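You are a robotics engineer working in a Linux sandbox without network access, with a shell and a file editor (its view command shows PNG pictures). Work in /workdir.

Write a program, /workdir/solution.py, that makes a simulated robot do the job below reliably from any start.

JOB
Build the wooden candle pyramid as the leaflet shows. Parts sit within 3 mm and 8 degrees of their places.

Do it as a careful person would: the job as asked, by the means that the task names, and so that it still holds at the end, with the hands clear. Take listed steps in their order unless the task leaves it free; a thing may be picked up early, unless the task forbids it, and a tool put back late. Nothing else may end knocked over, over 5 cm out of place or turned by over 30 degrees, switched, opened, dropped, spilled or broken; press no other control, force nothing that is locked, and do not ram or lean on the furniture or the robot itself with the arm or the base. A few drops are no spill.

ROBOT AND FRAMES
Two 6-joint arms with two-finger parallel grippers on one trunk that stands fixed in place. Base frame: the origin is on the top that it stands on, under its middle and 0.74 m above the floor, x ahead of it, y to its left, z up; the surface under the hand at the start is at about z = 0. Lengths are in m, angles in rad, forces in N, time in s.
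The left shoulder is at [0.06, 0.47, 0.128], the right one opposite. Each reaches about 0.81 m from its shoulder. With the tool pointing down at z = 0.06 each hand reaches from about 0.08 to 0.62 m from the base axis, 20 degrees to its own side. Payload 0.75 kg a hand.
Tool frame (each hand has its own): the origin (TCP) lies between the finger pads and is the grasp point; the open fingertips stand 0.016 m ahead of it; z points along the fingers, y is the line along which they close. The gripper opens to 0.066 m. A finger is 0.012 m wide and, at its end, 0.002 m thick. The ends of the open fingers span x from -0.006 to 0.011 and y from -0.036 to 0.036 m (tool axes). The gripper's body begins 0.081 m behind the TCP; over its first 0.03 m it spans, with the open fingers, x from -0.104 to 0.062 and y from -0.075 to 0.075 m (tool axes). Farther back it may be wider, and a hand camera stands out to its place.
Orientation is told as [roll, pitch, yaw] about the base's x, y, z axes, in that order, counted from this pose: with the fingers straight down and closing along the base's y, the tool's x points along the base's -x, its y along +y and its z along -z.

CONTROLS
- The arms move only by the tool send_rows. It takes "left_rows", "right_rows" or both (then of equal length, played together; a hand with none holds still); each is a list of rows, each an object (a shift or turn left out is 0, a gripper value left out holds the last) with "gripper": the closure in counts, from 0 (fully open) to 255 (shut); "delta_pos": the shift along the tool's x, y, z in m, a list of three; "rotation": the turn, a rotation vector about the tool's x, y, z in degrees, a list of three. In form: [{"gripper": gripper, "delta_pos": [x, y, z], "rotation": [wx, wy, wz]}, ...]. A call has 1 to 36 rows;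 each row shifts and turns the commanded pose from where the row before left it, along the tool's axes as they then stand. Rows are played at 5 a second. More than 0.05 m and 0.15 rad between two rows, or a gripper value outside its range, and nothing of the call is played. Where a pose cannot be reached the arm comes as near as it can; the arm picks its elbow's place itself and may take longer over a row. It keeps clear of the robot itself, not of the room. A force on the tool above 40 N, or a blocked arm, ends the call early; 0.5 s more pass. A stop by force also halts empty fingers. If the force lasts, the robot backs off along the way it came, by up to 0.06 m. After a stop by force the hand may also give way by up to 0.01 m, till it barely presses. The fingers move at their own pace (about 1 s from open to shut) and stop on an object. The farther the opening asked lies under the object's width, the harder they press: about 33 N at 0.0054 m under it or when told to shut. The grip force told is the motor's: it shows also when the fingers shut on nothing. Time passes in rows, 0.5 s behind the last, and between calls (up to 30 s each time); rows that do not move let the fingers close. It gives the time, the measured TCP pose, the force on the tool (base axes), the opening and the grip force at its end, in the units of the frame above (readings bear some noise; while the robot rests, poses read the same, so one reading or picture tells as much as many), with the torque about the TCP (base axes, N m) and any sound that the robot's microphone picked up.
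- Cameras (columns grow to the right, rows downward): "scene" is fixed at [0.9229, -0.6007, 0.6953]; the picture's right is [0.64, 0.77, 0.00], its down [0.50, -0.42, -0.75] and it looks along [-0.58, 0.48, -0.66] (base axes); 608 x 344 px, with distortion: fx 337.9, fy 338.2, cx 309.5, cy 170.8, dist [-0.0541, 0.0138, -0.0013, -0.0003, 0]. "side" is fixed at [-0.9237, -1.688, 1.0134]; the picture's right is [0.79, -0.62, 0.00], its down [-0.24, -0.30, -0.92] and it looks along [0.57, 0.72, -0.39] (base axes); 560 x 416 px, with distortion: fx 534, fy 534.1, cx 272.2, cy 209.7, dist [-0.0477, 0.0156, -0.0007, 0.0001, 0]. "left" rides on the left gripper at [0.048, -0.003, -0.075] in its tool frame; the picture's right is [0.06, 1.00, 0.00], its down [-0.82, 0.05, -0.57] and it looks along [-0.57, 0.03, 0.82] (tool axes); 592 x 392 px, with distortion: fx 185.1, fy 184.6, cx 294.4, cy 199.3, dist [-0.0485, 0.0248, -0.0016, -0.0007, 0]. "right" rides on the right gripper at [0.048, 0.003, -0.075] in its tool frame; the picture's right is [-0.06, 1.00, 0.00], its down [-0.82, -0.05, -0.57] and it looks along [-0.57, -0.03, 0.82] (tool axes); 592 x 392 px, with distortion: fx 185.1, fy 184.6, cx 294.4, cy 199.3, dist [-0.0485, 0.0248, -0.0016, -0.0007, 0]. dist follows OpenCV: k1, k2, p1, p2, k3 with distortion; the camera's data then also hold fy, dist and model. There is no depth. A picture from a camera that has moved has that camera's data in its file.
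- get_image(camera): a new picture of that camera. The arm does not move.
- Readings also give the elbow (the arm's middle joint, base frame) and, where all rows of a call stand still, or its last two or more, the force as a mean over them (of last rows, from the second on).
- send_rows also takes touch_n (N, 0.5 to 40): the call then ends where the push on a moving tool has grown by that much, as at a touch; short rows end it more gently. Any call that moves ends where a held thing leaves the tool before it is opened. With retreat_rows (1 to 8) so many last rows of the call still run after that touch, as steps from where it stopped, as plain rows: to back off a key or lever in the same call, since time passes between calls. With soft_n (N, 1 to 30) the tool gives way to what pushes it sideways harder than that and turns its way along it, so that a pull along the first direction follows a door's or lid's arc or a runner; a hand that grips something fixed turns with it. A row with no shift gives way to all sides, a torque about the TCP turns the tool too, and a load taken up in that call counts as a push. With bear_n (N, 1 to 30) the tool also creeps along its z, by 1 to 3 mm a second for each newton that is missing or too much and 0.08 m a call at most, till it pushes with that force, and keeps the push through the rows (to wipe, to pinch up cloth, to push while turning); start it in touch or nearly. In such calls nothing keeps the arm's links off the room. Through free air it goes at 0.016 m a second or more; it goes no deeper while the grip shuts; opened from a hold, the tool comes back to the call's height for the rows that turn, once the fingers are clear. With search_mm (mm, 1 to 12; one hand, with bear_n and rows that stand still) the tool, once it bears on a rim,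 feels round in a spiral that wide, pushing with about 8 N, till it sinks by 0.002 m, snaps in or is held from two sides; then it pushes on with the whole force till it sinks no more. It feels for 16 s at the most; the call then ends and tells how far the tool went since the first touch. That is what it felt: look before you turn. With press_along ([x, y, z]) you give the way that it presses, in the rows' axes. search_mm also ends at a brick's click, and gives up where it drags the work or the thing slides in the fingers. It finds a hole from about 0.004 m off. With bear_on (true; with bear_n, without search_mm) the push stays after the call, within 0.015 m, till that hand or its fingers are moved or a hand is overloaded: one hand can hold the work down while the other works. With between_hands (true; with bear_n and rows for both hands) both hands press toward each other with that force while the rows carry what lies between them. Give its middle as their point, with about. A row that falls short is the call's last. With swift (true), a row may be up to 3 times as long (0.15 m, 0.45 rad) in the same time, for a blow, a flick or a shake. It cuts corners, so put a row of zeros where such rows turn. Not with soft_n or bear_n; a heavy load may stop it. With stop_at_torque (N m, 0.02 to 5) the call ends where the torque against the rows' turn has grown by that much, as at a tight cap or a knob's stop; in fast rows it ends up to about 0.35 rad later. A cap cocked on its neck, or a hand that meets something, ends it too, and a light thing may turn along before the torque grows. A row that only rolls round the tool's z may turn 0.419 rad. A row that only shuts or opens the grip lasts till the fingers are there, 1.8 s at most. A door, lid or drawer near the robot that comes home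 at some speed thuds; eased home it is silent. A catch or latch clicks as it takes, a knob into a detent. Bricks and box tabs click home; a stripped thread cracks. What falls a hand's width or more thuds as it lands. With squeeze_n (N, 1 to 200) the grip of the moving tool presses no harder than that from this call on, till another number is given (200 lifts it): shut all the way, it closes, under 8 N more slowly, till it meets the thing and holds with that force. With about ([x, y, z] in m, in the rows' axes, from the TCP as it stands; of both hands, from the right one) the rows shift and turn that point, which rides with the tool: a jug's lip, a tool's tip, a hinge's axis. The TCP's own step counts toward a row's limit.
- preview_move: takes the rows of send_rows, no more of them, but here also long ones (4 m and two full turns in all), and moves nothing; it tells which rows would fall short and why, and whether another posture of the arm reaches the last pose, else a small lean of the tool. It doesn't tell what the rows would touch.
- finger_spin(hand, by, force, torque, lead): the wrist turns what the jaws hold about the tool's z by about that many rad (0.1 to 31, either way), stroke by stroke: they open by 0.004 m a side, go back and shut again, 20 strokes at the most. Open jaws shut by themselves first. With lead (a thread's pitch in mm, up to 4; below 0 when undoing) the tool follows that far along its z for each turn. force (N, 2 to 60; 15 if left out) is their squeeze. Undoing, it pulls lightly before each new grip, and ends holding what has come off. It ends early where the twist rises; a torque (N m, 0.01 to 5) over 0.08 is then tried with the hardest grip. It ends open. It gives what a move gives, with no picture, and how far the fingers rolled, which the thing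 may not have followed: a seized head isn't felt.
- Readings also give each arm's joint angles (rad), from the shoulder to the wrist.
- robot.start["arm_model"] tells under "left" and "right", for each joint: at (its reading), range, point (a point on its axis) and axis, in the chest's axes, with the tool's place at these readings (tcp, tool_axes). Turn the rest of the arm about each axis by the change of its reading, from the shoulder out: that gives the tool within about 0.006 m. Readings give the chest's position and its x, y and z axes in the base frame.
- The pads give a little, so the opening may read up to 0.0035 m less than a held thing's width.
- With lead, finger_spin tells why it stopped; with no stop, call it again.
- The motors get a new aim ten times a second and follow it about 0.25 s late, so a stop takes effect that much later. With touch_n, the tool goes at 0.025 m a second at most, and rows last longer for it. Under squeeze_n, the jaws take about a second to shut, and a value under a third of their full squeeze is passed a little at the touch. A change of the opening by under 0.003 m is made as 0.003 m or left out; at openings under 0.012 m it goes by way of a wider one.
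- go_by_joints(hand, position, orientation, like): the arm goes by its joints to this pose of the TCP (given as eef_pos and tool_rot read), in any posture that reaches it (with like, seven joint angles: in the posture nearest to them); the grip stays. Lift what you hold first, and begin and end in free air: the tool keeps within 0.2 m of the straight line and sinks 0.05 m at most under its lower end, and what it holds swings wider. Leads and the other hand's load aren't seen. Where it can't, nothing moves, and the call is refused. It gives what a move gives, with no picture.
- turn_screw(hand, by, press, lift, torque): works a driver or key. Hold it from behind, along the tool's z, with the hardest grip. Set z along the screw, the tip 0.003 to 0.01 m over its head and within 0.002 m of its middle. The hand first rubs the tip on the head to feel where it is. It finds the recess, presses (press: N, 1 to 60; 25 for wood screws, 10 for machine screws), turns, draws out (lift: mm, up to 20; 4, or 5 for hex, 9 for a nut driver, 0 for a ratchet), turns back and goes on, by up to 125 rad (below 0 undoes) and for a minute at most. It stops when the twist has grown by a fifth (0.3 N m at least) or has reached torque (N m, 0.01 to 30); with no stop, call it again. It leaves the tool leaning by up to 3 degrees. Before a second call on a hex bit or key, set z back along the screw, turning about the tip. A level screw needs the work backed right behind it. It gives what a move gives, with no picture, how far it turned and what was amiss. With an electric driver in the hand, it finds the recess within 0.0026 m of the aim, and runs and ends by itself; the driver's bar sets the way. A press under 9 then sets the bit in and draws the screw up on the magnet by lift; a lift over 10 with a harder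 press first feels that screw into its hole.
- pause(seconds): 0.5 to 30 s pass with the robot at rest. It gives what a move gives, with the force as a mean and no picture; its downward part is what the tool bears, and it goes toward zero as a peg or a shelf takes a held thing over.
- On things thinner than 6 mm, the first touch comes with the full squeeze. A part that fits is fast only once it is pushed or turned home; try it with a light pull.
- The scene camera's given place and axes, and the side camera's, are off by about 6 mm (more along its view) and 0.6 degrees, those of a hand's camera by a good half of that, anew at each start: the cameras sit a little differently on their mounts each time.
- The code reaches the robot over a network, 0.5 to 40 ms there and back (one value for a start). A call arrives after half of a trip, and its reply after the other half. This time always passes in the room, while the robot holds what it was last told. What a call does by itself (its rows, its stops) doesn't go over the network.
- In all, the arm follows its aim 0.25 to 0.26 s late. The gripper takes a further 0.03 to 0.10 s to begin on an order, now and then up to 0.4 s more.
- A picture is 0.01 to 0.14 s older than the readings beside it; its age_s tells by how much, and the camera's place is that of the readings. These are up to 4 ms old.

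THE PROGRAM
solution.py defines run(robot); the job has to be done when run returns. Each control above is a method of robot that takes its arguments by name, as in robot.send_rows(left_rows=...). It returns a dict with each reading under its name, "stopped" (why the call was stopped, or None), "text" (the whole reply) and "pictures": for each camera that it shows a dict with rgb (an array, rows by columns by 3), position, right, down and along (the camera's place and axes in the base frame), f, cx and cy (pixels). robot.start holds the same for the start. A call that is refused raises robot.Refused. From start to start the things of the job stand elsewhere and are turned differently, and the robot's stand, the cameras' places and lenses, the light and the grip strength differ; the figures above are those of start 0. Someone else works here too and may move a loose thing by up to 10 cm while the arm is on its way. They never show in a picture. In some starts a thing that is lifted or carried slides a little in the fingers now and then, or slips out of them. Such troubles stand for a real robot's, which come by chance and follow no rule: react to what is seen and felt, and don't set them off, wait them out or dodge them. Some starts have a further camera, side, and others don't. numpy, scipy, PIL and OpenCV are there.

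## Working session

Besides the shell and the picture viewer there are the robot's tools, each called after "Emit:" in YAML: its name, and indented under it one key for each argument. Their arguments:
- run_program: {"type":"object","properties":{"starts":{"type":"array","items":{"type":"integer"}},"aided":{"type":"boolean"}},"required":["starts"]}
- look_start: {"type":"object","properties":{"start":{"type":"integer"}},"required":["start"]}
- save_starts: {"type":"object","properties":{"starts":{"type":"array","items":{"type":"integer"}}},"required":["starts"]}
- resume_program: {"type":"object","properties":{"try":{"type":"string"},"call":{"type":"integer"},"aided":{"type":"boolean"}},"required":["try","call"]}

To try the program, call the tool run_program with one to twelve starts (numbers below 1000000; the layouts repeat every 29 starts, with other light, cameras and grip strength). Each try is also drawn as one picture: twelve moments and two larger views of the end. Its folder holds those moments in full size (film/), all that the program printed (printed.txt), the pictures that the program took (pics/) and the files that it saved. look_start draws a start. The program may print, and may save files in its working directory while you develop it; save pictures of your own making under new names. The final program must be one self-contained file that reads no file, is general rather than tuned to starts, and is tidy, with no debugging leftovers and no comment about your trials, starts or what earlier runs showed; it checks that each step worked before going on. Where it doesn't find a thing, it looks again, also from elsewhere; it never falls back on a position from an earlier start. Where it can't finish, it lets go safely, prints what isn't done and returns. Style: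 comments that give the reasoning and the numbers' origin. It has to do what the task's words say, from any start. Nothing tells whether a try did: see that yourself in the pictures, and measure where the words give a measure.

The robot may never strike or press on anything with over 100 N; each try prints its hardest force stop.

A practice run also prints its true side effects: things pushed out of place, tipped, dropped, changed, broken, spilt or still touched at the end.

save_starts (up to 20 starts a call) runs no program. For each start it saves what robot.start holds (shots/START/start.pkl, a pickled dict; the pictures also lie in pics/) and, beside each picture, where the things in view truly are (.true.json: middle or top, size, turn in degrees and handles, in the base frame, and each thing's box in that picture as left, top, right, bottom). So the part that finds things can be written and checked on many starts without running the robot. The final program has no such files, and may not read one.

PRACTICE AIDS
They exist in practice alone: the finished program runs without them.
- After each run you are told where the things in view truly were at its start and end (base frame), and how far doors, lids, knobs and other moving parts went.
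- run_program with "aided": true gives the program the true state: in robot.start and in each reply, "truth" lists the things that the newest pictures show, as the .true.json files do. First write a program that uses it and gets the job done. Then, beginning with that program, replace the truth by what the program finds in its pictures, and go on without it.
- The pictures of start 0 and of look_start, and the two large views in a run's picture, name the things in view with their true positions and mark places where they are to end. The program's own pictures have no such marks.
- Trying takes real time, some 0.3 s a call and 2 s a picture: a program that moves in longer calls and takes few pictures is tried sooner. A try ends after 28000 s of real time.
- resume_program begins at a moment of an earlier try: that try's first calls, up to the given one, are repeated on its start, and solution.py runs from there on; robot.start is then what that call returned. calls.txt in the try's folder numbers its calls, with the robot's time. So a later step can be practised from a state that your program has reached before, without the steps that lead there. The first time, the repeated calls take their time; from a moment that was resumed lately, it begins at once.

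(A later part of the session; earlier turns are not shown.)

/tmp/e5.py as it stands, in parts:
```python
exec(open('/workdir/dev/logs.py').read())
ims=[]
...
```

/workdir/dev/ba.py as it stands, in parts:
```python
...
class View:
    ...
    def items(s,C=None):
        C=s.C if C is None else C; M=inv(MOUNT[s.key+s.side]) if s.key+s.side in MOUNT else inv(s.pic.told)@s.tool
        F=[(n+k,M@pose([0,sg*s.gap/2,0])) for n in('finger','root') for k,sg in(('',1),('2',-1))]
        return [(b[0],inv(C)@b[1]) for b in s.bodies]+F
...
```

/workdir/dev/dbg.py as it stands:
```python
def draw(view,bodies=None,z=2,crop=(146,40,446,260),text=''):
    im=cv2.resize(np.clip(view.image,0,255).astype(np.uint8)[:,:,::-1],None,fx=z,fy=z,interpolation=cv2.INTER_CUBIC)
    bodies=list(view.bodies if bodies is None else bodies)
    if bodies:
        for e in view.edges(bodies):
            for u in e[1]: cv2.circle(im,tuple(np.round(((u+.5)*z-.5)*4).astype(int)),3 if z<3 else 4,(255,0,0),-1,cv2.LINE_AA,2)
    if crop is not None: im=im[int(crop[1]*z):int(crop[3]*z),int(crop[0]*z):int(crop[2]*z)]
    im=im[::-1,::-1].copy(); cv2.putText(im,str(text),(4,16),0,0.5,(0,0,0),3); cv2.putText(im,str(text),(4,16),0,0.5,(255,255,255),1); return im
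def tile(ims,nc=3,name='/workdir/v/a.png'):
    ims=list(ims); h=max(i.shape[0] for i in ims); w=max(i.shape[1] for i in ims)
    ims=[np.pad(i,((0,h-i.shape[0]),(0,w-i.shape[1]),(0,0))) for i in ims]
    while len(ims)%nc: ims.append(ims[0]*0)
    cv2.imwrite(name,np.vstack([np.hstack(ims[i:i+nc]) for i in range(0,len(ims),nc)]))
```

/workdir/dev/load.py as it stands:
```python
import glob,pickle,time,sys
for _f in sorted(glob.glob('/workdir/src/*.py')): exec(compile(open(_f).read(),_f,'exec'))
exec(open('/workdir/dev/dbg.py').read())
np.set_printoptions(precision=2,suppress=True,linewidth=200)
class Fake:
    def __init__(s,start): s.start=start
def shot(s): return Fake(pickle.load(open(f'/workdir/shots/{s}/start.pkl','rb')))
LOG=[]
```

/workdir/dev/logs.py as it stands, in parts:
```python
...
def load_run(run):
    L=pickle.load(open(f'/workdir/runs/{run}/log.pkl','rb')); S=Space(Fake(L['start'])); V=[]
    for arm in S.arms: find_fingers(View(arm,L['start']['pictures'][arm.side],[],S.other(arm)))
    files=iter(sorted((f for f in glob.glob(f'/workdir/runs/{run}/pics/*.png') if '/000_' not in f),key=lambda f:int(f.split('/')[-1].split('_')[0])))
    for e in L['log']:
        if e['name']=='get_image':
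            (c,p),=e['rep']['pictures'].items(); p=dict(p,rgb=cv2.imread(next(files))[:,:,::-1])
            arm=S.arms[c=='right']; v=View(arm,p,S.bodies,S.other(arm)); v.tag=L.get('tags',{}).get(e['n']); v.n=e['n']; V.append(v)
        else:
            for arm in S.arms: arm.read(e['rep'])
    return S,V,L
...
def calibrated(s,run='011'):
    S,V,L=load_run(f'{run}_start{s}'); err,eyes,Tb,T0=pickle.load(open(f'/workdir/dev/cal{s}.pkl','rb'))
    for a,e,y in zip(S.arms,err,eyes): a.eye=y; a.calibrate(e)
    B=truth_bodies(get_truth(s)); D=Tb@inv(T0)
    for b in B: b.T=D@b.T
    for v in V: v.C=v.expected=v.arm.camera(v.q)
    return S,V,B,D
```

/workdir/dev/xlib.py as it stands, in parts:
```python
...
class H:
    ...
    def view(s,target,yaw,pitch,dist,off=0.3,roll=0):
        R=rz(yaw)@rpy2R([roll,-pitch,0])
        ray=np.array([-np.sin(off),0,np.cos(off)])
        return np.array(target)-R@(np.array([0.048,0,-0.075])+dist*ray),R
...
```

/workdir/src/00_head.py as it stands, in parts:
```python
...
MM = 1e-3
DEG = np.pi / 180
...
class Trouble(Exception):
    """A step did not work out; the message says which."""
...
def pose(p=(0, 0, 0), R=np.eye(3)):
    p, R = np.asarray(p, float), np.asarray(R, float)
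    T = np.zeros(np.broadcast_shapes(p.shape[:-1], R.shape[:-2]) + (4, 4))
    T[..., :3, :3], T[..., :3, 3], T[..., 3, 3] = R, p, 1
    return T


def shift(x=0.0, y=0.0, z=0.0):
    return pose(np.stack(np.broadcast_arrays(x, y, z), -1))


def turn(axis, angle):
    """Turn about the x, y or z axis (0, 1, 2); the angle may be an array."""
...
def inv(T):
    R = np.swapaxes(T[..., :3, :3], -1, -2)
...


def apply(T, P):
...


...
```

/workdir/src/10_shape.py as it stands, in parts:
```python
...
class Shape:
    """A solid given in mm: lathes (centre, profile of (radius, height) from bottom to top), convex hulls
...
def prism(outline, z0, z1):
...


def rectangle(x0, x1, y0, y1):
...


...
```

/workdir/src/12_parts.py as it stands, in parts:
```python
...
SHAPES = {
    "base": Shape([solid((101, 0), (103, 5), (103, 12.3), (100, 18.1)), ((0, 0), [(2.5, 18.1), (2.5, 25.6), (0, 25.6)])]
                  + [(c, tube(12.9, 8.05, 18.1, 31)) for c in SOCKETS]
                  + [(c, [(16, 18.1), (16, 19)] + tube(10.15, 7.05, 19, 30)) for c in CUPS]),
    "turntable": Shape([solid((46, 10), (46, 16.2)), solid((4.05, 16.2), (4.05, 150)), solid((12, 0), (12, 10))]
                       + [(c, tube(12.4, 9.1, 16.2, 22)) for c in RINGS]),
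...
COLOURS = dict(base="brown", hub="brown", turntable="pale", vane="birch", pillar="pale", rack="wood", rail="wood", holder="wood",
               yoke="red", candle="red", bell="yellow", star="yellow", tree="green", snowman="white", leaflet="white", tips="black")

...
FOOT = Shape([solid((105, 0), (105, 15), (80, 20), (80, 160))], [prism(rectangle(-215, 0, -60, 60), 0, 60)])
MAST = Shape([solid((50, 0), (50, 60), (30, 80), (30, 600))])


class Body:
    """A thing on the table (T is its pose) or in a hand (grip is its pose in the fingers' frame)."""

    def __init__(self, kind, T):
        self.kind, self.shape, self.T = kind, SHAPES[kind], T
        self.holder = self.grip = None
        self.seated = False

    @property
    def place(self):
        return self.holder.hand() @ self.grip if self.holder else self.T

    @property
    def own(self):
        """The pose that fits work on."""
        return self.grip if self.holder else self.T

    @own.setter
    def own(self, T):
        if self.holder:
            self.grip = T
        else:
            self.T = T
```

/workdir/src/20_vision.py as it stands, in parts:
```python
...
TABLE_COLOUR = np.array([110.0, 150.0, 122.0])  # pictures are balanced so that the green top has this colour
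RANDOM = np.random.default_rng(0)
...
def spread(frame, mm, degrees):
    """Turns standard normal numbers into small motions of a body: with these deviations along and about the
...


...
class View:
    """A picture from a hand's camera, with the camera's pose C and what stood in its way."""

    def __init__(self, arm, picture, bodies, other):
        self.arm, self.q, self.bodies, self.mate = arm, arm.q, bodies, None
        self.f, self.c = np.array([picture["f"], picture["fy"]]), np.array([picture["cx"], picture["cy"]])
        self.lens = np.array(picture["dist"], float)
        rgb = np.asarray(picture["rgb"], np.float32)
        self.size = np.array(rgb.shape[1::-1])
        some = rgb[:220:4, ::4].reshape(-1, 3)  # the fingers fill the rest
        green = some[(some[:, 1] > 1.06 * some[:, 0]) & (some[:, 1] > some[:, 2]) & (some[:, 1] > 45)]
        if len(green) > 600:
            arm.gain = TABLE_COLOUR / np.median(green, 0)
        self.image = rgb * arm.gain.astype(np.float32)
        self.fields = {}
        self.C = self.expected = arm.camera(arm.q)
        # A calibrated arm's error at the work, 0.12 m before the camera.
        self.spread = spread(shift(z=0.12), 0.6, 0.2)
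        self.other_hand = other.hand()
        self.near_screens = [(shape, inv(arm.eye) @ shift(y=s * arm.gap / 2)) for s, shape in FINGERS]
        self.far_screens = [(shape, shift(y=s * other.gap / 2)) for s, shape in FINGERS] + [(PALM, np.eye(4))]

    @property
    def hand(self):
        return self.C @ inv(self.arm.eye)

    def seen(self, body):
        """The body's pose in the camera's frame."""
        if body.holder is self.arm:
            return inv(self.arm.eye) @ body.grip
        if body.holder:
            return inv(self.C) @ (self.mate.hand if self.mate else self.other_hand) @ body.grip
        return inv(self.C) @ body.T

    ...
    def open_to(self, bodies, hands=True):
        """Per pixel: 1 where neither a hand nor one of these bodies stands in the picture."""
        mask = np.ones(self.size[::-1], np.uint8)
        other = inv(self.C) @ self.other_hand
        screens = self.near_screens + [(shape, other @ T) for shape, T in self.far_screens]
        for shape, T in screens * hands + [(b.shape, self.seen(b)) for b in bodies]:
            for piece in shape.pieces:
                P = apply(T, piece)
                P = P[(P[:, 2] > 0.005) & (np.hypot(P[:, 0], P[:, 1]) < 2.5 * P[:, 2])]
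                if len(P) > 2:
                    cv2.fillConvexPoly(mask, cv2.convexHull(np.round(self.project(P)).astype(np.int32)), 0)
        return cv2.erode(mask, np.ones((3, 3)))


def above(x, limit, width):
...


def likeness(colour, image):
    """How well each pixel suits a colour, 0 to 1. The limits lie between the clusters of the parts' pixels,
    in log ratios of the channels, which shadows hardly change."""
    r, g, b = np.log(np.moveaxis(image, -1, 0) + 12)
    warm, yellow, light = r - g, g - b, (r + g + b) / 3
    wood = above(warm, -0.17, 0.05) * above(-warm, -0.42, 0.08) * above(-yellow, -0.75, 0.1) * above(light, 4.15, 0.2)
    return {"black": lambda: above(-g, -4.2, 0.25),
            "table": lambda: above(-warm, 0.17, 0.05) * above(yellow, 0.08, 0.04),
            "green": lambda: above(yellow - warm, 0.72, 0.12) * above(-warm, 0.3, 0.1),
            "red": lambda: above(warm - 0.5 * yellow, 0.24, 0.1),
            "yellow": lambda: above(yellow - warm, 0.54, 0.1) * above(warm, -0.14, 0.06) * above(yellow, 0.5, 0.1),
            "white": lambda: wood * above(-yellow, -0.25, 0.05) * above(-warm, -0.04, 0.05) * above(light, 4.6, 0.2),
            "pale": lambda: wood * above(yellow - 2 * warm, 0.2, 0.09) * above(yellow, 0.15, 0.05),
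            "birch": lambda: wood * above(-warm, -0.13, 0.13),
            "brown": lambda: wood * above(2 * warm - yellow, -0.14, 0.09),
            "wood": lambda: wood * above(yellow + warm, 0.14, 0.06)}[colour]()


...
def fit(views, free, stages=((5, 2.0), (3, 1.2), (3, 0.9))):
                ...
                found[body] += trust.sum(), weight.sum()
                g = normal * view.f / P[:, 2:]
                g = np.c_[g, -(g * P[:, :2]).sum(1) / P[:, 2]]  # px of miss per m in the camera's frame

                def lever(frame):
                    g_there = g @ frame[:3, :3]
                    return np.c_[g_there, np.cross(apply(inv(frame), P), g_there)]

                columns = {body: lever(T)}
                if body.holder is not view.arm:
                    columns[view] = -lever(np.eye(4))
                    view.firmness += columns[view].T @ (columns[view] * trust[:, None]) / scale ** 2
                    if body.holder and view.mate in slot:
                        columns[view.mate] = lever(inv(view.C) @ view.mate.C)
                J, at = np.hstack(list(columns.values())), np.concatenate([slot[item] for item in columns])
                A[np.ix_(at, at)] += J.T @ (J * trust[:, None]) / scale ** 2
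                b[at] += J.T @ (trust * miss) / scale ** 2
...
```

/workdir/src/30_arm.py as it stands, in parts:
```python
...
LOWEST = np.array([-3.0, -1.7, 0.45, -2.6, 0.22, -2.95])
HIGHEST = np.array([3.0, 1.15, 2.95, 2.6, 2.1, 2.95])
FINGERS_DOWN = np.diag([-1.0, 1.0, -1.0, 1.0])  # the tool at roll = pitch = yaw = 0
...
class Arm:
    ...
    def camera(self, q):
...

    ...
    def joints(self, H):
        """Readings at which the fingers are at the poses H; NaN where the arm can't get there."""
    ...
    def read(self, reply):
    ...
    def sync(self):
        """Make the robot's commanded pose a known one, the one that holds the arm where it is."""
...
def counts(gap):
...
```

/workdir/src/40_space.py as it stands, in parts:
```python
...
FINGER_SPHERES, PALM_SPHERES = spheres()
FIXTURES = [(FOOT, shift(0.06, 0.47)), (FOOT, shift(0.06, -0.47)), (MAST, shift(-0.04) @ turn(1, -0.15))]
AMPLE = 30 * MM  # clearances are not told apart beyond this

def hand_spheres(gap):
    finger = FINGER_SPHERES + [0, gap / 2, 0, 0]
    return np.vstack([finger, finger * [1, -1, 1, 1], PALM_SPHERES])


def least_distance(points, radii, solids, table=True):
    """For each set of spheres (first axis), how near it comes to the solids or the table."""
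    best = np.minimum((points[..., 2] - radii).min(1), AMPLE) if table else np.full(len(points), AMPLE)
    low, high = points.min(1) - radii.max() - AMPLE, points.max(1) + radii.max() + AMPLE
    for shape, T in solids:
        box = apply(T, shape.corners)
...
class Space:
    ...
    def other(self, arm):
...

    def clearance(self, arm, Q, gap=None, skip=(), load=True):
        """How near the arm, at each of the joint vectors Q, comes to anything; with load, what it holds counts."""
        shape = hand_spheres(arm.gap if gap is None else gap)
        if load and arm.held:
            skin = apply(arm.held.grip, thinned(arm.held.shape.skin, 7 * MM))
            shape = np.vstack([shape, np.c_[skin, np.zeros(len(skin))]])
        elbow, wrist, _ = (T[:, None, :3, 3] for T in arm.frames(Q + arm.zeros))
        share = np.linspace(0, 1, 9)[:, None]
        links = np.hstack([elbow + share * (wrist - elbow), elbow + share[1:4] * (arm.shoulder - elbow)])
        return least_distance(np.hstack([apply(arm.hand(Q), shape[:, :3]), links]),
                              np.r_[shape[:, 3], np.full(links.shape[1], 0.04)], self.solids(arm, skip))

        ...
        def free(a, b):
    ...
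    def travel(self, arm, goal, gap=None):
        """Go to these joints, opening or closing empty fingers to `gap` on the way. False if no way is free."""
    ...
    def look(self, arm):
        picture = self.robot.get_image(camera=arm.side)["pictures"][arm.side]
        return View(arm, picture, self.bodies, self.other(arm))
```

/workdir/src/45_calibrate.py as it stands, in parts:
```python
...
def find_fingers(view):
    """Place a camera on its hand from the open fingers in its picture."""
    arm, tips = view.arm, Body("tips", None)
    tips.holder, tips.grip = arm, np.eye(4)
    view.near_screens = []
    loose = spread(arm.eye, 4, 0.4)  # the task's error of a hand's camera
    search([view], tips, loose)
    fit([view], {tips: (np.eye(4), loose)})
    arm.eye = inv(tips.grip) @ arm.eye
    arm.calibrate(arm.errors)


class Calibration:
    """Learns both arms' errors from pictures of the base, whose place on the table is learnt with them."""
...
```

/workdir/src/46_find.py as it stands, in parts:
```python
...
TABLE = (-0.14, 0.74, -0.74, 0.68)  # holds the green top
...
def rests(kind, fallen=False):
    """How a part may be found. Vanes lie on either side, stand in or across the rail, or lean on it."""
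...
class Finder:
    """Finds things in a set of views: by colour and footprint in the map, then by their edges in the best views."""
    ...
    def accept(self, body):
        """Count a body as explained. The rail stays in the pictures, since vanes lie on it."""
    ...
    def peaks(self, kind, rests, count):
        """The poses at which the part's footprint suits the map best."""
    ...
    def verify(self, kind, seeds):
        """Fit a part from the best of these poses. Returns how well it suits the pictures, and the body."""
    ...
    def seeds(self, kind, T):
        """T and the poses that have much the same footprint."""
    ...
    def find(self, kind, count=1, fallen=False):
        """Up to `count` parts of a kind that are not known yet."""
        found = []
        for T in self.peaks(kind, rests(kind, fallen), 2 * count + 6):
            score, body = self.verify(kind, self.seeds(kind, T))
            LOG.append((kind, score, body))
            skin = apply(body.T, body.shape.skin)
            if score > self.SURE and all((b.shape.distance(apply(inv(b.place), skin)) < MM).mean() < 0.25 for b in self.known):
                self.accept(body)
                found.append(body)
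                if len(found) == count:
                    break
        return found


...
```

View /workdir/v/a.png

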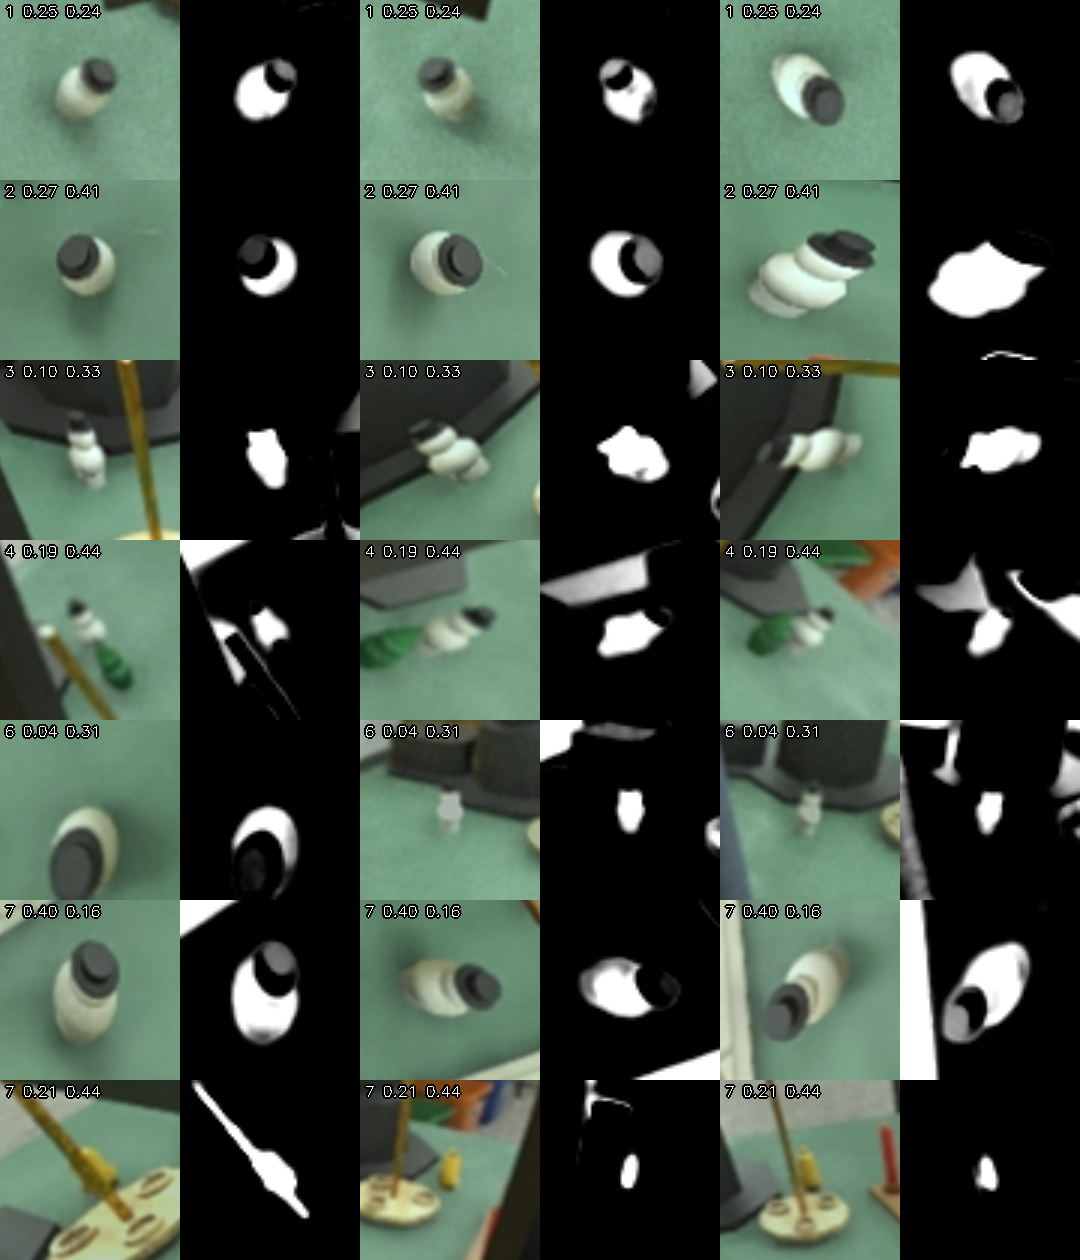

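```bash
cd /workdir; git init -q 2>/dev/null; printf 'runs\nshots\npics\nv\nstart0\n*.pkl\n__pycache__\n' > .gitignore; git add -A >/dev/null 2>&1; git commit -qm "detection" 2>&1 | tail -1; python3 - <<'E'
import re
def sub(p,pairs):
    s=open(p).read()
    for a,b in pairs:
        assert a in s,(p,a); s=s.replace(a,b)
    open(p,'w').write(s)
p='src/12_parts.py'; s=open(p).read()
s=s[:s.index('class Body:')]+'''class Body:
    """A thing with its own pose: on the table, on a parent that it moves with, or in the fingers of a holder."""

    def __init__(self, kind, own, parent=None):
        self.kind, self.shape = kind, SHAPES[kind]
        self.own, self.parent, self.holder = own, parent, None
        self.seated = False

    @property
    def place(self):
        return self.holder.hand() @ self.own if self.holder else self.parent.place @ self.own if self.parent else self.own

    @property
    def chain(self):
        """The body and all that carry it."""
        return [self] + (self.parent.chain if self.parent else [])

    def attach(self, parent=None, holder=None):
        """Change what carries the body; it stays where it is."""
        place = self.place
        if self.holder:
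            self.holder.held = None
        if holder:
            holder.held = self
        self.own, self.parent, self.holder = np.eye(4), parent, holder
        self.own = inv(self.place) @ place


'''
s=s.replace('snowman="white"','snowman="grey"')
open(p,'w').write(s)
sub('src/20_vision.py',[
('''    """A picture from a hand's camera, with the camera's pose C and what stood in its way."""

    def __init__(self, arm, picture, bodies, other):
        self.arm, self.q, self.bodies, self.mate = arm, arm.q, bodies, None
        self.f, self.c = np.array([picture["f"], picture["fy"]]), np.array([picture["cx"], picture["cy"]])
        self.lens = np.array(picture["dist"], float)
        rgb = np.asarray(picture["rgb"], np.float32)
        self.size = np.array(rgb.shape[1::-1])
        some = rgb[:220:4, ::4].reshape(-1, 3)  # the fingers fill the rest
        green = some[(some[:, 1] > 1.06 * some[:, 0]) & (some[:, 1] > some[:, 2]) & (some[:, 1] > 45)]
        if len(green) > 600:
            arm.gain = TABLE_COLOUR / np.median(green, 0)
        self.image = rgb * arm.gain.astype(np.float32)
        self.fields = {}
        self.C = self.expected = arm.camera(arm.q)
        # A calibrated arm's error at the work, 0.12 m before the camera.
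        self.spread = spread(shift(z=0.12), 0.6, 0.2)
''','''    """What a hand's camera sees at the joints q, from the pose C, and what stands in its way. Without a
    picture it serves to judge a viewpoint."""

    def __init__(self, arm, q, bodies, other, picture=None):
        self.arm, self.q, self.bodies, self.mate = arm, q, bodies, None
        data = arm.robot.start["pictures"][arm.side] if picture is None else picture
        self.f, self.c = np.array([data["f"], data["fy"]]), np.array([data["cx"], data["cy"]])
        self.lens, self.size = np.array(data["dist"], float), np.array(np.shape(data["rgb"])[1::-1])
        if picture is not None:
            rgb = np.asarray(picture["rgb"], np.float32)
            some = rgb[:220:4, ::4].reshape(-1, 3)  # the fingers fill the rest
            green = some[(some[:, 1] > 1.06 * some[:, 0]) & (some[:, 1] > some[:, 2]) & (some[:, 1] > 45)]
            if len(green) > 600:
                arm.gain = TABLE_COLOUR / np.median(green, 0)
            self.image, self.fields = rgb * arm.gain.astype(np.float32), {}
        self.C = self.expected = arm.camera(q)
        # A calibrated arm's error at the work, 0.12 m before the camera.
        self.spread = spread(shift(z=0.12), 0.6, 0.2)
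'''),
('return inv(self.arm.eye) @ body.grip','return inv(self.arm.eye) @ body.own'),
('self.other_hand) @ body.grip\n        return inv(self.C) @ body.T','self.other_hand) @ body.own\n        return inv(self.C) @ body.place'),
('''        for shape, T in screens * hands + [''','''        screens += [(shape, inv(self.C) @ T) for shape, T in FIXTURES]
        for shape, T in screens * hands + ['''),
('''            "pale": lambda''','''            "grey": lambda: above(warm, -0.14, 0.05) * above(-warm, -0.06, 0.05) * above(-yellow, -0.28, 0.06),
            "pale": lambda'''),
('columns = {body: lever(T)}','columns = {link: lever(view.seen(link)) for link in body.chain if link in slot}'),
])
sub('src/40_space.py',[
('FIXTURES = [(FOOT, shift(0.06, 0.47)), (FOOT, shift(0.06, -0.47)), (MAST, shift(-0.04) @ turn(1, -0.15))]\n',''),
('apply(arm.held.grip,','apply(arm.held.own,'),
('return View(arm, picture, self.bodies, self.other(arm))','return View(arm, arm.q, self.bodies, self.other(arm), picture)')])
sub('src/12_parts.py',[('(30, 600))])\n','(30, 600))])\nFIXTURES = [(FOOT, shift(0.06, 0.47)), (FOOT, shift(0.06, -0.47)), (MAST, shift(-0.04) @ turn(1, -0.15))]\n')])
for p in('src/45_calibrate.py','src/46_find.py'):
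    s=open(p).read()
    s=re.sub(r'\b(base|probe|body)\.T\b',r'\1.own',s).replace('tips.grip','tips.own')
    open(p,'w').write(s)
sub('dev/logs.py',[("View(arm,L['start']['pictures'][arm.side],[],S.other(arm))","View(arm,arm.q,[],S.other(arm),L['start']['pictures'][arm.side])"),("View(arm,p,S.bodies,S.other(arm))","View(arm,arm.q,S.bodies,S.other(arm),p)"),("b.T=D@b.T","b.own=D@b.own")])
E
sed -i 's/\bb\.T\b/b.own/g; s/\]\.T\b/].own/g' /tmp/e5.py; (python3 /tmp/e5.py 1 2 3 4 > /tmp/o1.txt 2>&1 &  python3 /tmp/e5.py 5 6 7 12 > /tmp/o2.txt 2>&1; wait); cat /tmp/o1.txt /tmp/o2.txt | grep -o 'snow.*\|Error.*'
```

```text
bash: line 106: git: command not found
snow 1.51* (1); 20s
snow 1.64* (3); 21s
snow 0.38 0.43 0.51 0.42 0.49 0.40 0.49 0.40 ; 21s
snow 0.60 0.53 0.56 0.55 0.44 0.44 0.51 0.56 ; 27s
snow 1.42* (2); 21s
snow 1.46* (3); 23s
snow 1.53* (1); 22s
snow 1.27* (2); 22s
```

```bash
cd /workdir; mkdir -p bak; cat > save <<'E'
#!/bin/bash
cd /workdir; d=bak/$(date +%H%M)_$1; mkdir -p $d; cp -r src dev/*.py $d/
E
chmod +x save; ./save detect
python3 - <<'E'
def sub(p,pairs):
    s=open(p).read()
    for a,b in pairs:
        assert a in s,(p,a); s=s.replace(a,b)
    open(p,'w').write(s)
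sub('src/40_space.py',[
('''    return np.vstack([finger, finger * [1, -1, 1, 1], PALM_SPHERES])
''','''    return np.vstack([finger, finger * [1, -1, 1, 1], PALM_SPHERES])


def ease(Q):
    """A cost for postures: it grows toward the joints' limits and is infinite out of reach."""
    margin = np.minimum(Q - LOWEST, HIGHEST - Q)
    return np.nan_to_num((0.1 / (margin + 0.1)).sum(-1) + 0.1 * np.abs(Q[..., 3]) + 0.05 * np.abs(Q[..., 5]), nan=np.inf)
'''),
('''    def clearance(self, arm, Q, gap=None, skip=(), load=True):
        """How near the arm, at each of the joint vectors Q, comes to anything; with load, what it holds counts."""
        shape = hand_spheres(arm.gap if gap is None else gap)
''','''    def room(self, arm, Q, gap, solids):
        """Clearance at the work, where the fingertips need only a third of what the rest of the arm needs."""
        shape, H = hand_spheres(gap), arm.hand(Q)
        tips = shape[:, 3] == 0
        return np.minimum(3 * least_distance(apply(H, shape[tips, :3]), shape[tips, 3], solids),
                          least_distance(apply(H, shape[~tips, :3]), shape[~tips, 3], solids))

    def clearance(self, arm, Q, gap=None, skip=(), load=True):
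        """How near the arm, at each of the joint vectors Q, comes to anything; with load, what it holds counts."""
        shape = hand_spheres(arm.gap if gap is None else gap)
'''),
])
E
cat > src/48_survey.py <<'E'


# ---------------------------------------------------------------------------- the first look round

# Until the table has been seen, the hands stay above a slab that holds the tallest part (the spindle, 150 mm)
# and clear of a wedge that holds the leaflet on its stand.
UNSEEN = Shape(hulls=[prism(rectangle(-200, 800, -800, 800), 0, 160),
                      [(x, y, z) for y in (-420, 420) for x, z in ((410, 0), (800, 0), (555, 270), (800, 270))]])
PARTS = dict(turntable=1, yoke=1, hub=1, tree=1, bell=1, vane=6, snowman=1)  # those that lie loose, easiest first


def overhead(arm, degrees, out, tilt, z=0.23):
    """Joints for a hand above the table: its bearing and distance from the shoulder and its outward tilt."""
    return arm.joints(pose(arm.shoulder * [1, 1, 0]) @ turn(2, arm.sign * degrees * DEG) @ shift(out, 0, z)
                      @ turn(1, -tilt * DEG) @ FINGERS_DOWN)


def aimed(centre, distance, elevation, count):
    """Random camera poses that show a point in the part of the picture that the fingers leave free."""
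    return (pose(centre) @ turn(2, RANDOM.uniform(-np.pi, np.pi, count)) @ turn(1, (90 + RANDOM.uniform(*elevation, count)) * DEG)
            @ turn(2, RANDOM.normal(np.pi / 2, 0.5, count)) @ shift(z=-RANDOM.uniform(*distance, count))
            @ turn(0, -RANDOM.uniform(0.0, 0.45, count)))


class Survey(Space):
    """Gets to know the arms and the table."""

    def rest(self, arm):
        """Fold the arm away, above its own side."""
        for degrees in (-20, 15, -55):
            q = overhead(arm, degrees, 0.24, 0, 0.26)
            if np.abs(q - arm.q).max() < 0.05 or self.clearance(arm, q[None])[0] > 10 * MM and self.travel(arm, q):
                arm.local = np.eye(4)
                return
        raise Trouble(f"the {arm.side} arm finds no way back")

    def tour(self, arm, stops):
        """Pictures from those of the stops that can be reached, nearest next."""
        stops = [q for q in stops if np.isfinite(q).all() and self.clearance(arm, q[None])[0] > 10 * MM]
        views = []
        while stops:
            if self.travel(arm, stops.pop(int(np.argmin([np.abs(q - arm.q).max() for q in stops])))):
                views.append(self.look(arm))
        return views

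    def sweep(self, arm, offset=0):
        """Look down on the arm's side of the table, in two arcs round its foot."""
        return self.tour(arm, [overhead(arm, degrees + offset, 0.24, -10) for degrees in (-108, -72, -36, 0, 36)]
                         + [overhead(arm, degrees + offset, 0.41, 18) for degrees in (-82, -58, -34, -10, 14)])

    def around(self, arm, centre, count):
        """Pictures of the base from postures that differ as much as they can."""
        Q = arm.joints(aimed(centre, (0.22, 0.34), (35, 88), 3000) @ inv(arm.eye))
        Q = Q[(Q[:, 4] > 0.4) & (np.abs(Q[:, 5]) < 2.2) & (np.abs(Q[:, 3]) < 1.6)][:400]
        Q = Q[self.clearance(arm, Q) > 12 * MM]
        stops = list(Q[:1])
        while 0 < len(stops) < count:
            stops.append(Q[np.min([np.linalg.norm((Q - q) * [2, 2, 2, 1, 1, 0.7], axis=1) for q in stops], 0).argmax()])
        return self.tour(arm, stops)

    def survey(self):
        self.unseen = [(UNSEEN, np.eye(4))]
        for arm in self.arms:
            find_fingers(View(arm, arm.q, [], self.other(arm), self.robot.start["pictures"][arm.side]))
            arm.sync()
        for arm in self.arms:
            self.rest(arm)
        views = []
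        for arm in self.arms:
            views += self.sweep(arm)
            self.rest(arm)
        self.base = Body("base", next(Finder(views, TABLE, []).peaks("base", rests("base"), 1), None))
        if self.base.own is None:
            raise Trouble("the base is not to be seen")
        self.bodies.append(self.base)
        calibration = Calibration(self.arms, self.base)
        for arm in self.arms:
            close = self.around(arm, self.base.place[:3, 3], 8)
            if sum(calibration.add(view) for view in close) < 4:
                raise Trouble(f"the {arm.side} camera can't make out the base")
            views += close
            self.rest(arm)
        for view in views:
            view.C = view.expected = view.arm.camera(view.q)
        for offset in (12, -12, None):
            if self.take_stock(views) or offset is None:
                break
            for arm in self.arms:
                views += self.sweep(arm, offset)
                self.rest(arm)
        self.unseen = []

    def all(self, kind):
        return [body for body in self.bodies if body.kind == kind]

    def take_stock(self, views):
        """Find what is not known yet. True if nothing is missing then."""
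        finder, complete = Finder(views, TABLE, self.bodies), True
        for kind, count in dict(leaflet=1, rack=1, rail=1, holder=1, **PARTS).items():
            for body in finder.find(kind, count - len(self.all(kind))):
                self.bodies += [body] + self.contents(finder, body)
            complete &= len(self.all(kind)) == count
        return complete

    def contents(self, finder, stand):
        """The parts that stand in the rack (pillars in one row, candles in the other) or in the star's holder."""
        found = []
        if stand.kind == "rack":
            rows = [[shift(x * MM, y * MM, 8 * MM) for y in (-60, 0, 60)] for x in (30, -30)]
            red = [sum(finder.verify("candle", [stand.place @ T])[0] for T in row) for row in rows]
            found = [Body(kind, T, stand) for kind, row in zip(("pillar", "candle"), rows[::1 if red[1] > red[0] else -1]) for T in row]
        elif stand.kind == "holder":
            found = [finder.verify("star", finder.seeds("star", stand.place @ shift(z=4.3 * MM)))[1]]
            found[0].attach(parent=stand)
        for body in found:
            finder.accept(body)
        return found
E
python3 - <<'E'
p='/workdir/src/46_find.py'; s=open(p).read()
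s=s.replace("for T in self.peaks(kind, rests(kind, fallen), 2 * count + 6):","for T in self.peaks(kind, rests(kind, fallen), 2 * count + 6) if count else ():")
s=s.replace("            LOG.append((kind, score, body))\n","            note('find', kind, score, body.place[:3, 3])\n")
open(p,'w').write(s)
E
cat > dev/rec.py <<'E'


# ---- dev overlay: recorder, notes, state
import pickle, time, traceback, sys
np.set_printoptions(precision=2, suppress=True, linewidth=220)
NOTES = []; REC = [None]
def fmt(x):
    if isinstance(x, (float, np.floating)): return '%.4g' % x
    if isinstance(x, np.ndarray): return '[' + ' '.join('%.4g' % v if abs(v) < 1 else '%.1f' % v for v in np.round(x.ravel().astype(float), 4)) + ']'
    if isinstance(x, Body): return x.kind
    return str(x)
def note(*a):
    with open('notes.txt', 'a') as f: f.write('%3d %4.0f ' % (REC[0].n if REC[0] else 0, time.process_time()) + ' '.join(map(fmt, a)) + '\n')
class Rec:
    def __init__(s, robot, n=0):
        s.r = robot; s.start = robot.start; s.Refused = robot.Refused; s.log = []; s.n = n; s.truth = robot.start.get('truth'); s.t0 = time.time(); REC[0] = s; s.S = None; s.tp = s.tm = 0
    def __getattr__(s, name):
        def call(**kw):
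            s.n += 1; t = time.time()
            rep = getattr(s.r, name)(**kw)
            if name == 'get_image': s.tp += time.time() - t
            else: s.tm += time.time() - t; s.last = rep
            if rep.get('truth'): s.truth = rep['truth']
            if rep.get('stopped'): note('STOPPED', rep['stopped'])
            elif name != 'get_image' and ('out of reach' in rep['text'] or 'would meet' in rep['text']): note('SHORT', rep['text'][:400])
            if 'thud' in rep.get('text', '') or 'click' in rep.get('text', ''): note('SOUND', rep['text'][-200:])
            s.log.append(dict(n=s.n, name=name, kw=kw, rep={k: ({c: {a: b for a, b in p.items() if a != 'rgb'} for c, p in v.items()} if k == 'pictures' else v) for k, v in rep.items()}))
            return rep
        return call
    def save(s, **extra):
        pickle.dump(dict(start=s.start, log=s.log, **extra), open('log.pkl', 'wb'))
def get_state(S):
    B = S.bodies
    return dict(n=REC[0].n if REC[0] else 0, start={k: v for k, v in S.robot.start.items()},
        bodies=[(b.kind, b.own, B.index(b.parent) if b.parent else None, S.arms.index(b.holder) if b.holder else None, {k: v for k, v in vars(b).items() if k not in ('kind', 'own', 'parent', 'holder', 'shape')}) for b in B],
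        arms=[{k: v for k, v in vars(a).items() if k not in ('robot', 'held')} for a in S.arms],
        extra={k: v for k, v in vars(S).items() if k not in ('robot', 'arms', 'bodies', 'base', 'unseen')})
def set_state(S, st):
    S.bodies[:] = [Body(k, T) for k, T, *_ in st['bodies']]
    for a, d in zip(S.arms, st['arms']): vars(a).update(d); a.held = None
    for b, (k, T, p, h, d) in zip(S.bodies, st['bodies']):
        vars(b).update(d)
        if p is not None: b.parent = S.bodies[p]
        if h is not None: b.holder = S.arms[h]; S.arms[h].held = b
    S.base = S.all('base')[0]; vars(S).update(st.get('extra', {}))
def checkpoint(S, name):
    st = get_state(S); pickle.dump(st, open('state_%d.pkl' % st['n'], 'wb')); note('CHECKPOINT', name)
E
cat > dev/x7.py <<'E'

def run(robot):
    robot = Rec(robot); S = Survey(robot)
    try:
        S.survey(); checkpoint(S, 'survey')
        print(' '.join(b.kind[:2] for b in S.bodies), len(S.bodies))
    except Exception:
        traceback.print_exc()
    print('real', round(time.time() - robot.t0), 'pics', round(robot.tp), 'moves', round(robot.tm), 'cpu', round(time.process_time()), 'calls', robot.n)
    robot.save()
E
sed -i 's/^LOG=\[\]/exec(open("\/workdir\/dev\/rec.py").read())/' dev/load.py; ./mk dev/rec.py dev/x7.py; python3 -c "import solution"; grep -n "unseen" src/*.py
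```

```text
src/40_space.py:49:        self.unseen = []  # solids that stand for whatever has not been looked at yet
src/40_space.py:57:        return (FIXTURES + self.unseen + ([] if other in skip else other.solids())
src/48_survey.py:62:        self.unseen = [(UNSEEN, np.eye(4))]
src/48_survey.py:91:        self.unseen = []
```

Emit:
run_program:
  starts: [3,4,7]
  aided: true

```text
start 3: the program ran to its end; ended at 146 s after 81 calls; force stops 0; side effects: none; picture: runs/012_start3/film.png
truly, at the start (base frame, m): pyramid base middle [0.367, 0.025, 0.016], turned -92.0 degrees; wooden pillar middle [0.47, 0.38, 0.069], turned -90.0 degrees; red candle middle [0.41, 0.38, 0.043], turned -90.0 degrees; wooden pillar middle [0.47, 0.32, 0.069], turned -90.0 degrees; red candle middle [0.41, 0.32, 0.043], turned -90.0 degrees; wooden pillar middle [0.47, 0.26, 0.069], turned -90.0 degrees; red candle middle [0.41, 0.26, 0.043], turned -90.0 degrees; pyramid turntable middle [0.189, 0.23, 0.075], turned 34.0 degrees; little fir tree middle [0.219, 0.035, 0.026], turned -9.0 degrees; little snowman middle [0.099, 0.331, 0.026], turned 155.0 degrees; little bell middle [0.185, 0.101, 0.024], turned -26.0 degrees; three-armed yoke middle [0.301, -0.185, 0.007], turned -90.0 degrees; vane hub middle [0.474, -0.469, 0.024], turned 16.0 degrees; wooden vane middle [0.086, -0.086, 0.011], turned -131.0 degrees; wooden vane middle [0.121, -0.174, 0.011], turned -171.0 degrees; wooden vane middle [0.539, -0.277, 0.011], turned -56.0 degrees
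truly, at the end (base frame, m): pyramid base middle [0.367, 0.025, 0.016], turned -92.0 degrees; wooden pillar middle [0.47, 0.38, 0.069], turned -90.0 degrees; red candle middle [0.41, 0.38, 0.043], turned -90.0 degrees; wooden pillar middle [0.47, 0.32, 0.069], turned -90.0 degrees; red candle middle [0.41, 0.32, 0.043], turned -90.0 degrees; wooden pillar middle [0.47, 0.26, 0.069], turned -90.0 degrees; red candle middle [0.41, 0.26, 0.043], turned -90.0 degrees; pyramid turntable middle [0.189, 0.23, 0.075], turned 34.0 degrees; little fir tree middle [0.219, 0.035, 0.026], turned -9.0 degrees; little snowman middle [0.099, 0.331, 0.026], turned 155.0 degrees; little bell middle [0.185, 0.101, 0.024], turned -26.0 degrees; three-armed yoke middle [0.301, -0.185, 0.007], turned -90.0 degrees; vane hub middle [0.474, -0.469, 0.024], turned 16.0 degrees; wooden vane middle [0.086, -0.086, 0.011], turned -131.0 degrees; wooden vane middle [0.121, -0.174, 0.011], turned -171.0 degrees; wooden vane middle [0.539, -0.277, 0.011], turned -56.0 degrees
ba le ra pi pi pi ca ca ca ra ho st tu yo hu tr be va va va va va va sn 24
real 129 pics 24 moves 73 cpu 24 calls 81

start 4: the program ran to its end; ended at 146 s after 81 calls; force stops 0; side effects: none; picture: runs/012_start4/film.png
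truly, at the start (base frame, m): pyramid base middle [0.19, 0.027, 0.016], turned -101.0 degrees; wooden pillar middle [0.407, 0.387, 0.069], turned -78.0 degrees; red candle middle [0.349, 0.375, 0.043], turned -78.0 degrees; wooden pillar middle [0.42, 0.329, 0.069], turned -78.0 degrees; red candle middle [0.362, 0.316, 0.043], turned -78.0 degrees; wooden pillar middle [0.433, 0.27, 0.069], turned -78.0 degrees; red candle middle [0.374, 0.257, 0.043], turned -78.0 degrees; pyramid turntable middle [0.17, 0.251, 0.075], turned 61.0 degrees; little fir tree middle [0.191, 0.382, 0.026], turned -87.0 degrees; little snowman middle [0.193, 0.438, 0.026], turned -78.0 degrees; little bell middle [0.402, 0.013, 0.024], turned -41.0 degrees; three-armed yoke middle [0.188, -0.203, 0.007], turned 91.0 degrees; vane hub middle [0.52, -0.46, 0.024], turned 116.0 degrees; wooden vane middle [0.413, -0.077, 0.011], turned 2.0 degrees; wooden vane middle [0.279, -0.362, 0.011], turned -20.0 degrees; wooden vane middle [0.346, -0.253, 0.02], turned -2.0 degrees
truly, at the end (base frame, m): pyramid base middle [0.19, 0.027, 0.016], turned -101.0 degrees; wooden pillar middle [0.407, 0.387, 0.069], turned -78.0 degrees; red candle middle [0.349, 0.375, 0.043], turned -78.0 degrees; wooden pillar middle [0.42, 0.329, 0.069], turned -78.0 degrees; red candle middle [0.362, 0.316, 0.043], turned -78.0 degrees; wooden pillar middle [0.433, 0.27, 0.069], turned -78.0 degrees; red candle middle [0.374, 0.257, 0.043], turned -78.0 degrees; pyramid turntable middle [0.17, 0.251, 0.075], turned 61.0 degrees; little fir tree middle [0.191, 0.382, 0.026], turned -87.0 degrees; little snowman middle [0.193, 0.438, 0.026], turned -78.0 degrees; little bell middle [0.402, 0.013, 0.024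], turned -41.0 degrees; three-armed yoke middle [0.188, -0.203, 0.007], turned 91.0 degrees; vane hub middle [0.52, -0.46, 0.024], turned 116.0 degrees; wooden vane middle [0.413, -0.077, 0.011], turned 2.0 degrees; wooden vane middle [0.279, -0.362, 0.011], turned -20.0 degrees; wooden vane middle [0.346, -0.253, 0.02], turned -2.0 degrees
ba le ra pi pi pi ca ca ca ra ho st tu yo hu tr be va va va va va va sn 24
real 127 pics 23 moves 71 cpu 26 calls 81

start 7: the program ran to its end; ended at 149 s after 81 calls; force stops 0; side effects: none; picture: runs/012_start7/film.png
truly, at the start (base frame, m): pyramid base middle [0.257, 0.036, 0.016], turned -88.0 degrees; wooden pillar middle [0.345, 0.39, 0.069], turned -83.0 degrees; red candle middle [0.286, 0.383, 0.043], turned -83.0 degrees; wooden pillar middle [0.352, 0.33, 0.069], turned -83.0 degrees; red candle middle [0.293, 0.323, 0.043], turned -83.0 degrees; wooden pillar middle [0.359, 0.271, 0.069], turned -83.0 degrees; red candle middle [0.3, 0.264, 0.043], turned -83.0 degrees; pyramid turntable middle [0.176, 0.347, 0.075], turned 112.0 degrees; little fir tree middle [0.457, 0.421, 0.026], turned 72.0 degrees; little snowman middle [0.393, 0.168, 0.026], turned 17.0 degrees; little bell middle [0.2, 0.439, 0.024], turned -169.0 degrees; three-armed yoke middle [0.163, -0.185, 0.007], turned -61.0 degrees; vane hub middle [0.198, -0.37, 0.024], turned 36.0 degrees; wooden vane middle [0.35, -0.125, 0.026], turned 0.0 degrees; wooden vane middle [-0.031, -0.33, 0.011], turned -69.0 degrees; wooden vane middle [0.53, -0.245, 0.011], turned 43.0 degrees
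truly, at the end (base frame, m): pyramid base middle [0.257, 0.036, 0.016], turned -88.0 degrees; wooden pillar middle [0.345, 0.39, 0.069], turned -83.0 degrees; red candle middle [0.286, 0.383, 0.043], turned -83.0 degrees; wooden pillar middle [0.352, 0.33, 0.069], turned -83.0 degrees; red candle middle [0.293, 0.323, 0.043], turned -83.0 degrees; wooden pillar middle [0.359, 0.271, 0.069], turned -83.0 degrees; red candle middle [0.3, 0.264, 0.043], turned -83.0 degrees; pyramid turntable middle [0.176, 0.347, 0.075], turned 112.0 degrees; little fir tree middle [0.457, 0.421, 0.026], turned 72.0 degrees; little snowman middle [0.393, 0.168, 0.026], turned 17.0 degrees; little bell middle [0.2, 0.439, 0.024], turned -169.0 degrees; three-armed yoke middle [0.163, -0.185, 0.007], turned -61.0 degrees; vane hub middle [0.198, -0.37, 0.024], turned 36.0 degrees; wooden vane middle [0.35, -0.125, 0.026], turned 0.0 degrees; wooden vane middle [-0.031, -0.33, 0.011], turned -69.0 degrees; wooden vane middle [0.53, -0.245, 0.011], turned 43.0 degrees
ba le ra pi pi pi ca ca ca ra ho st tu yo hu tr be va va va va va va sn 24
real 127 pics 23 moves 72 cpu 24 calls 81
```

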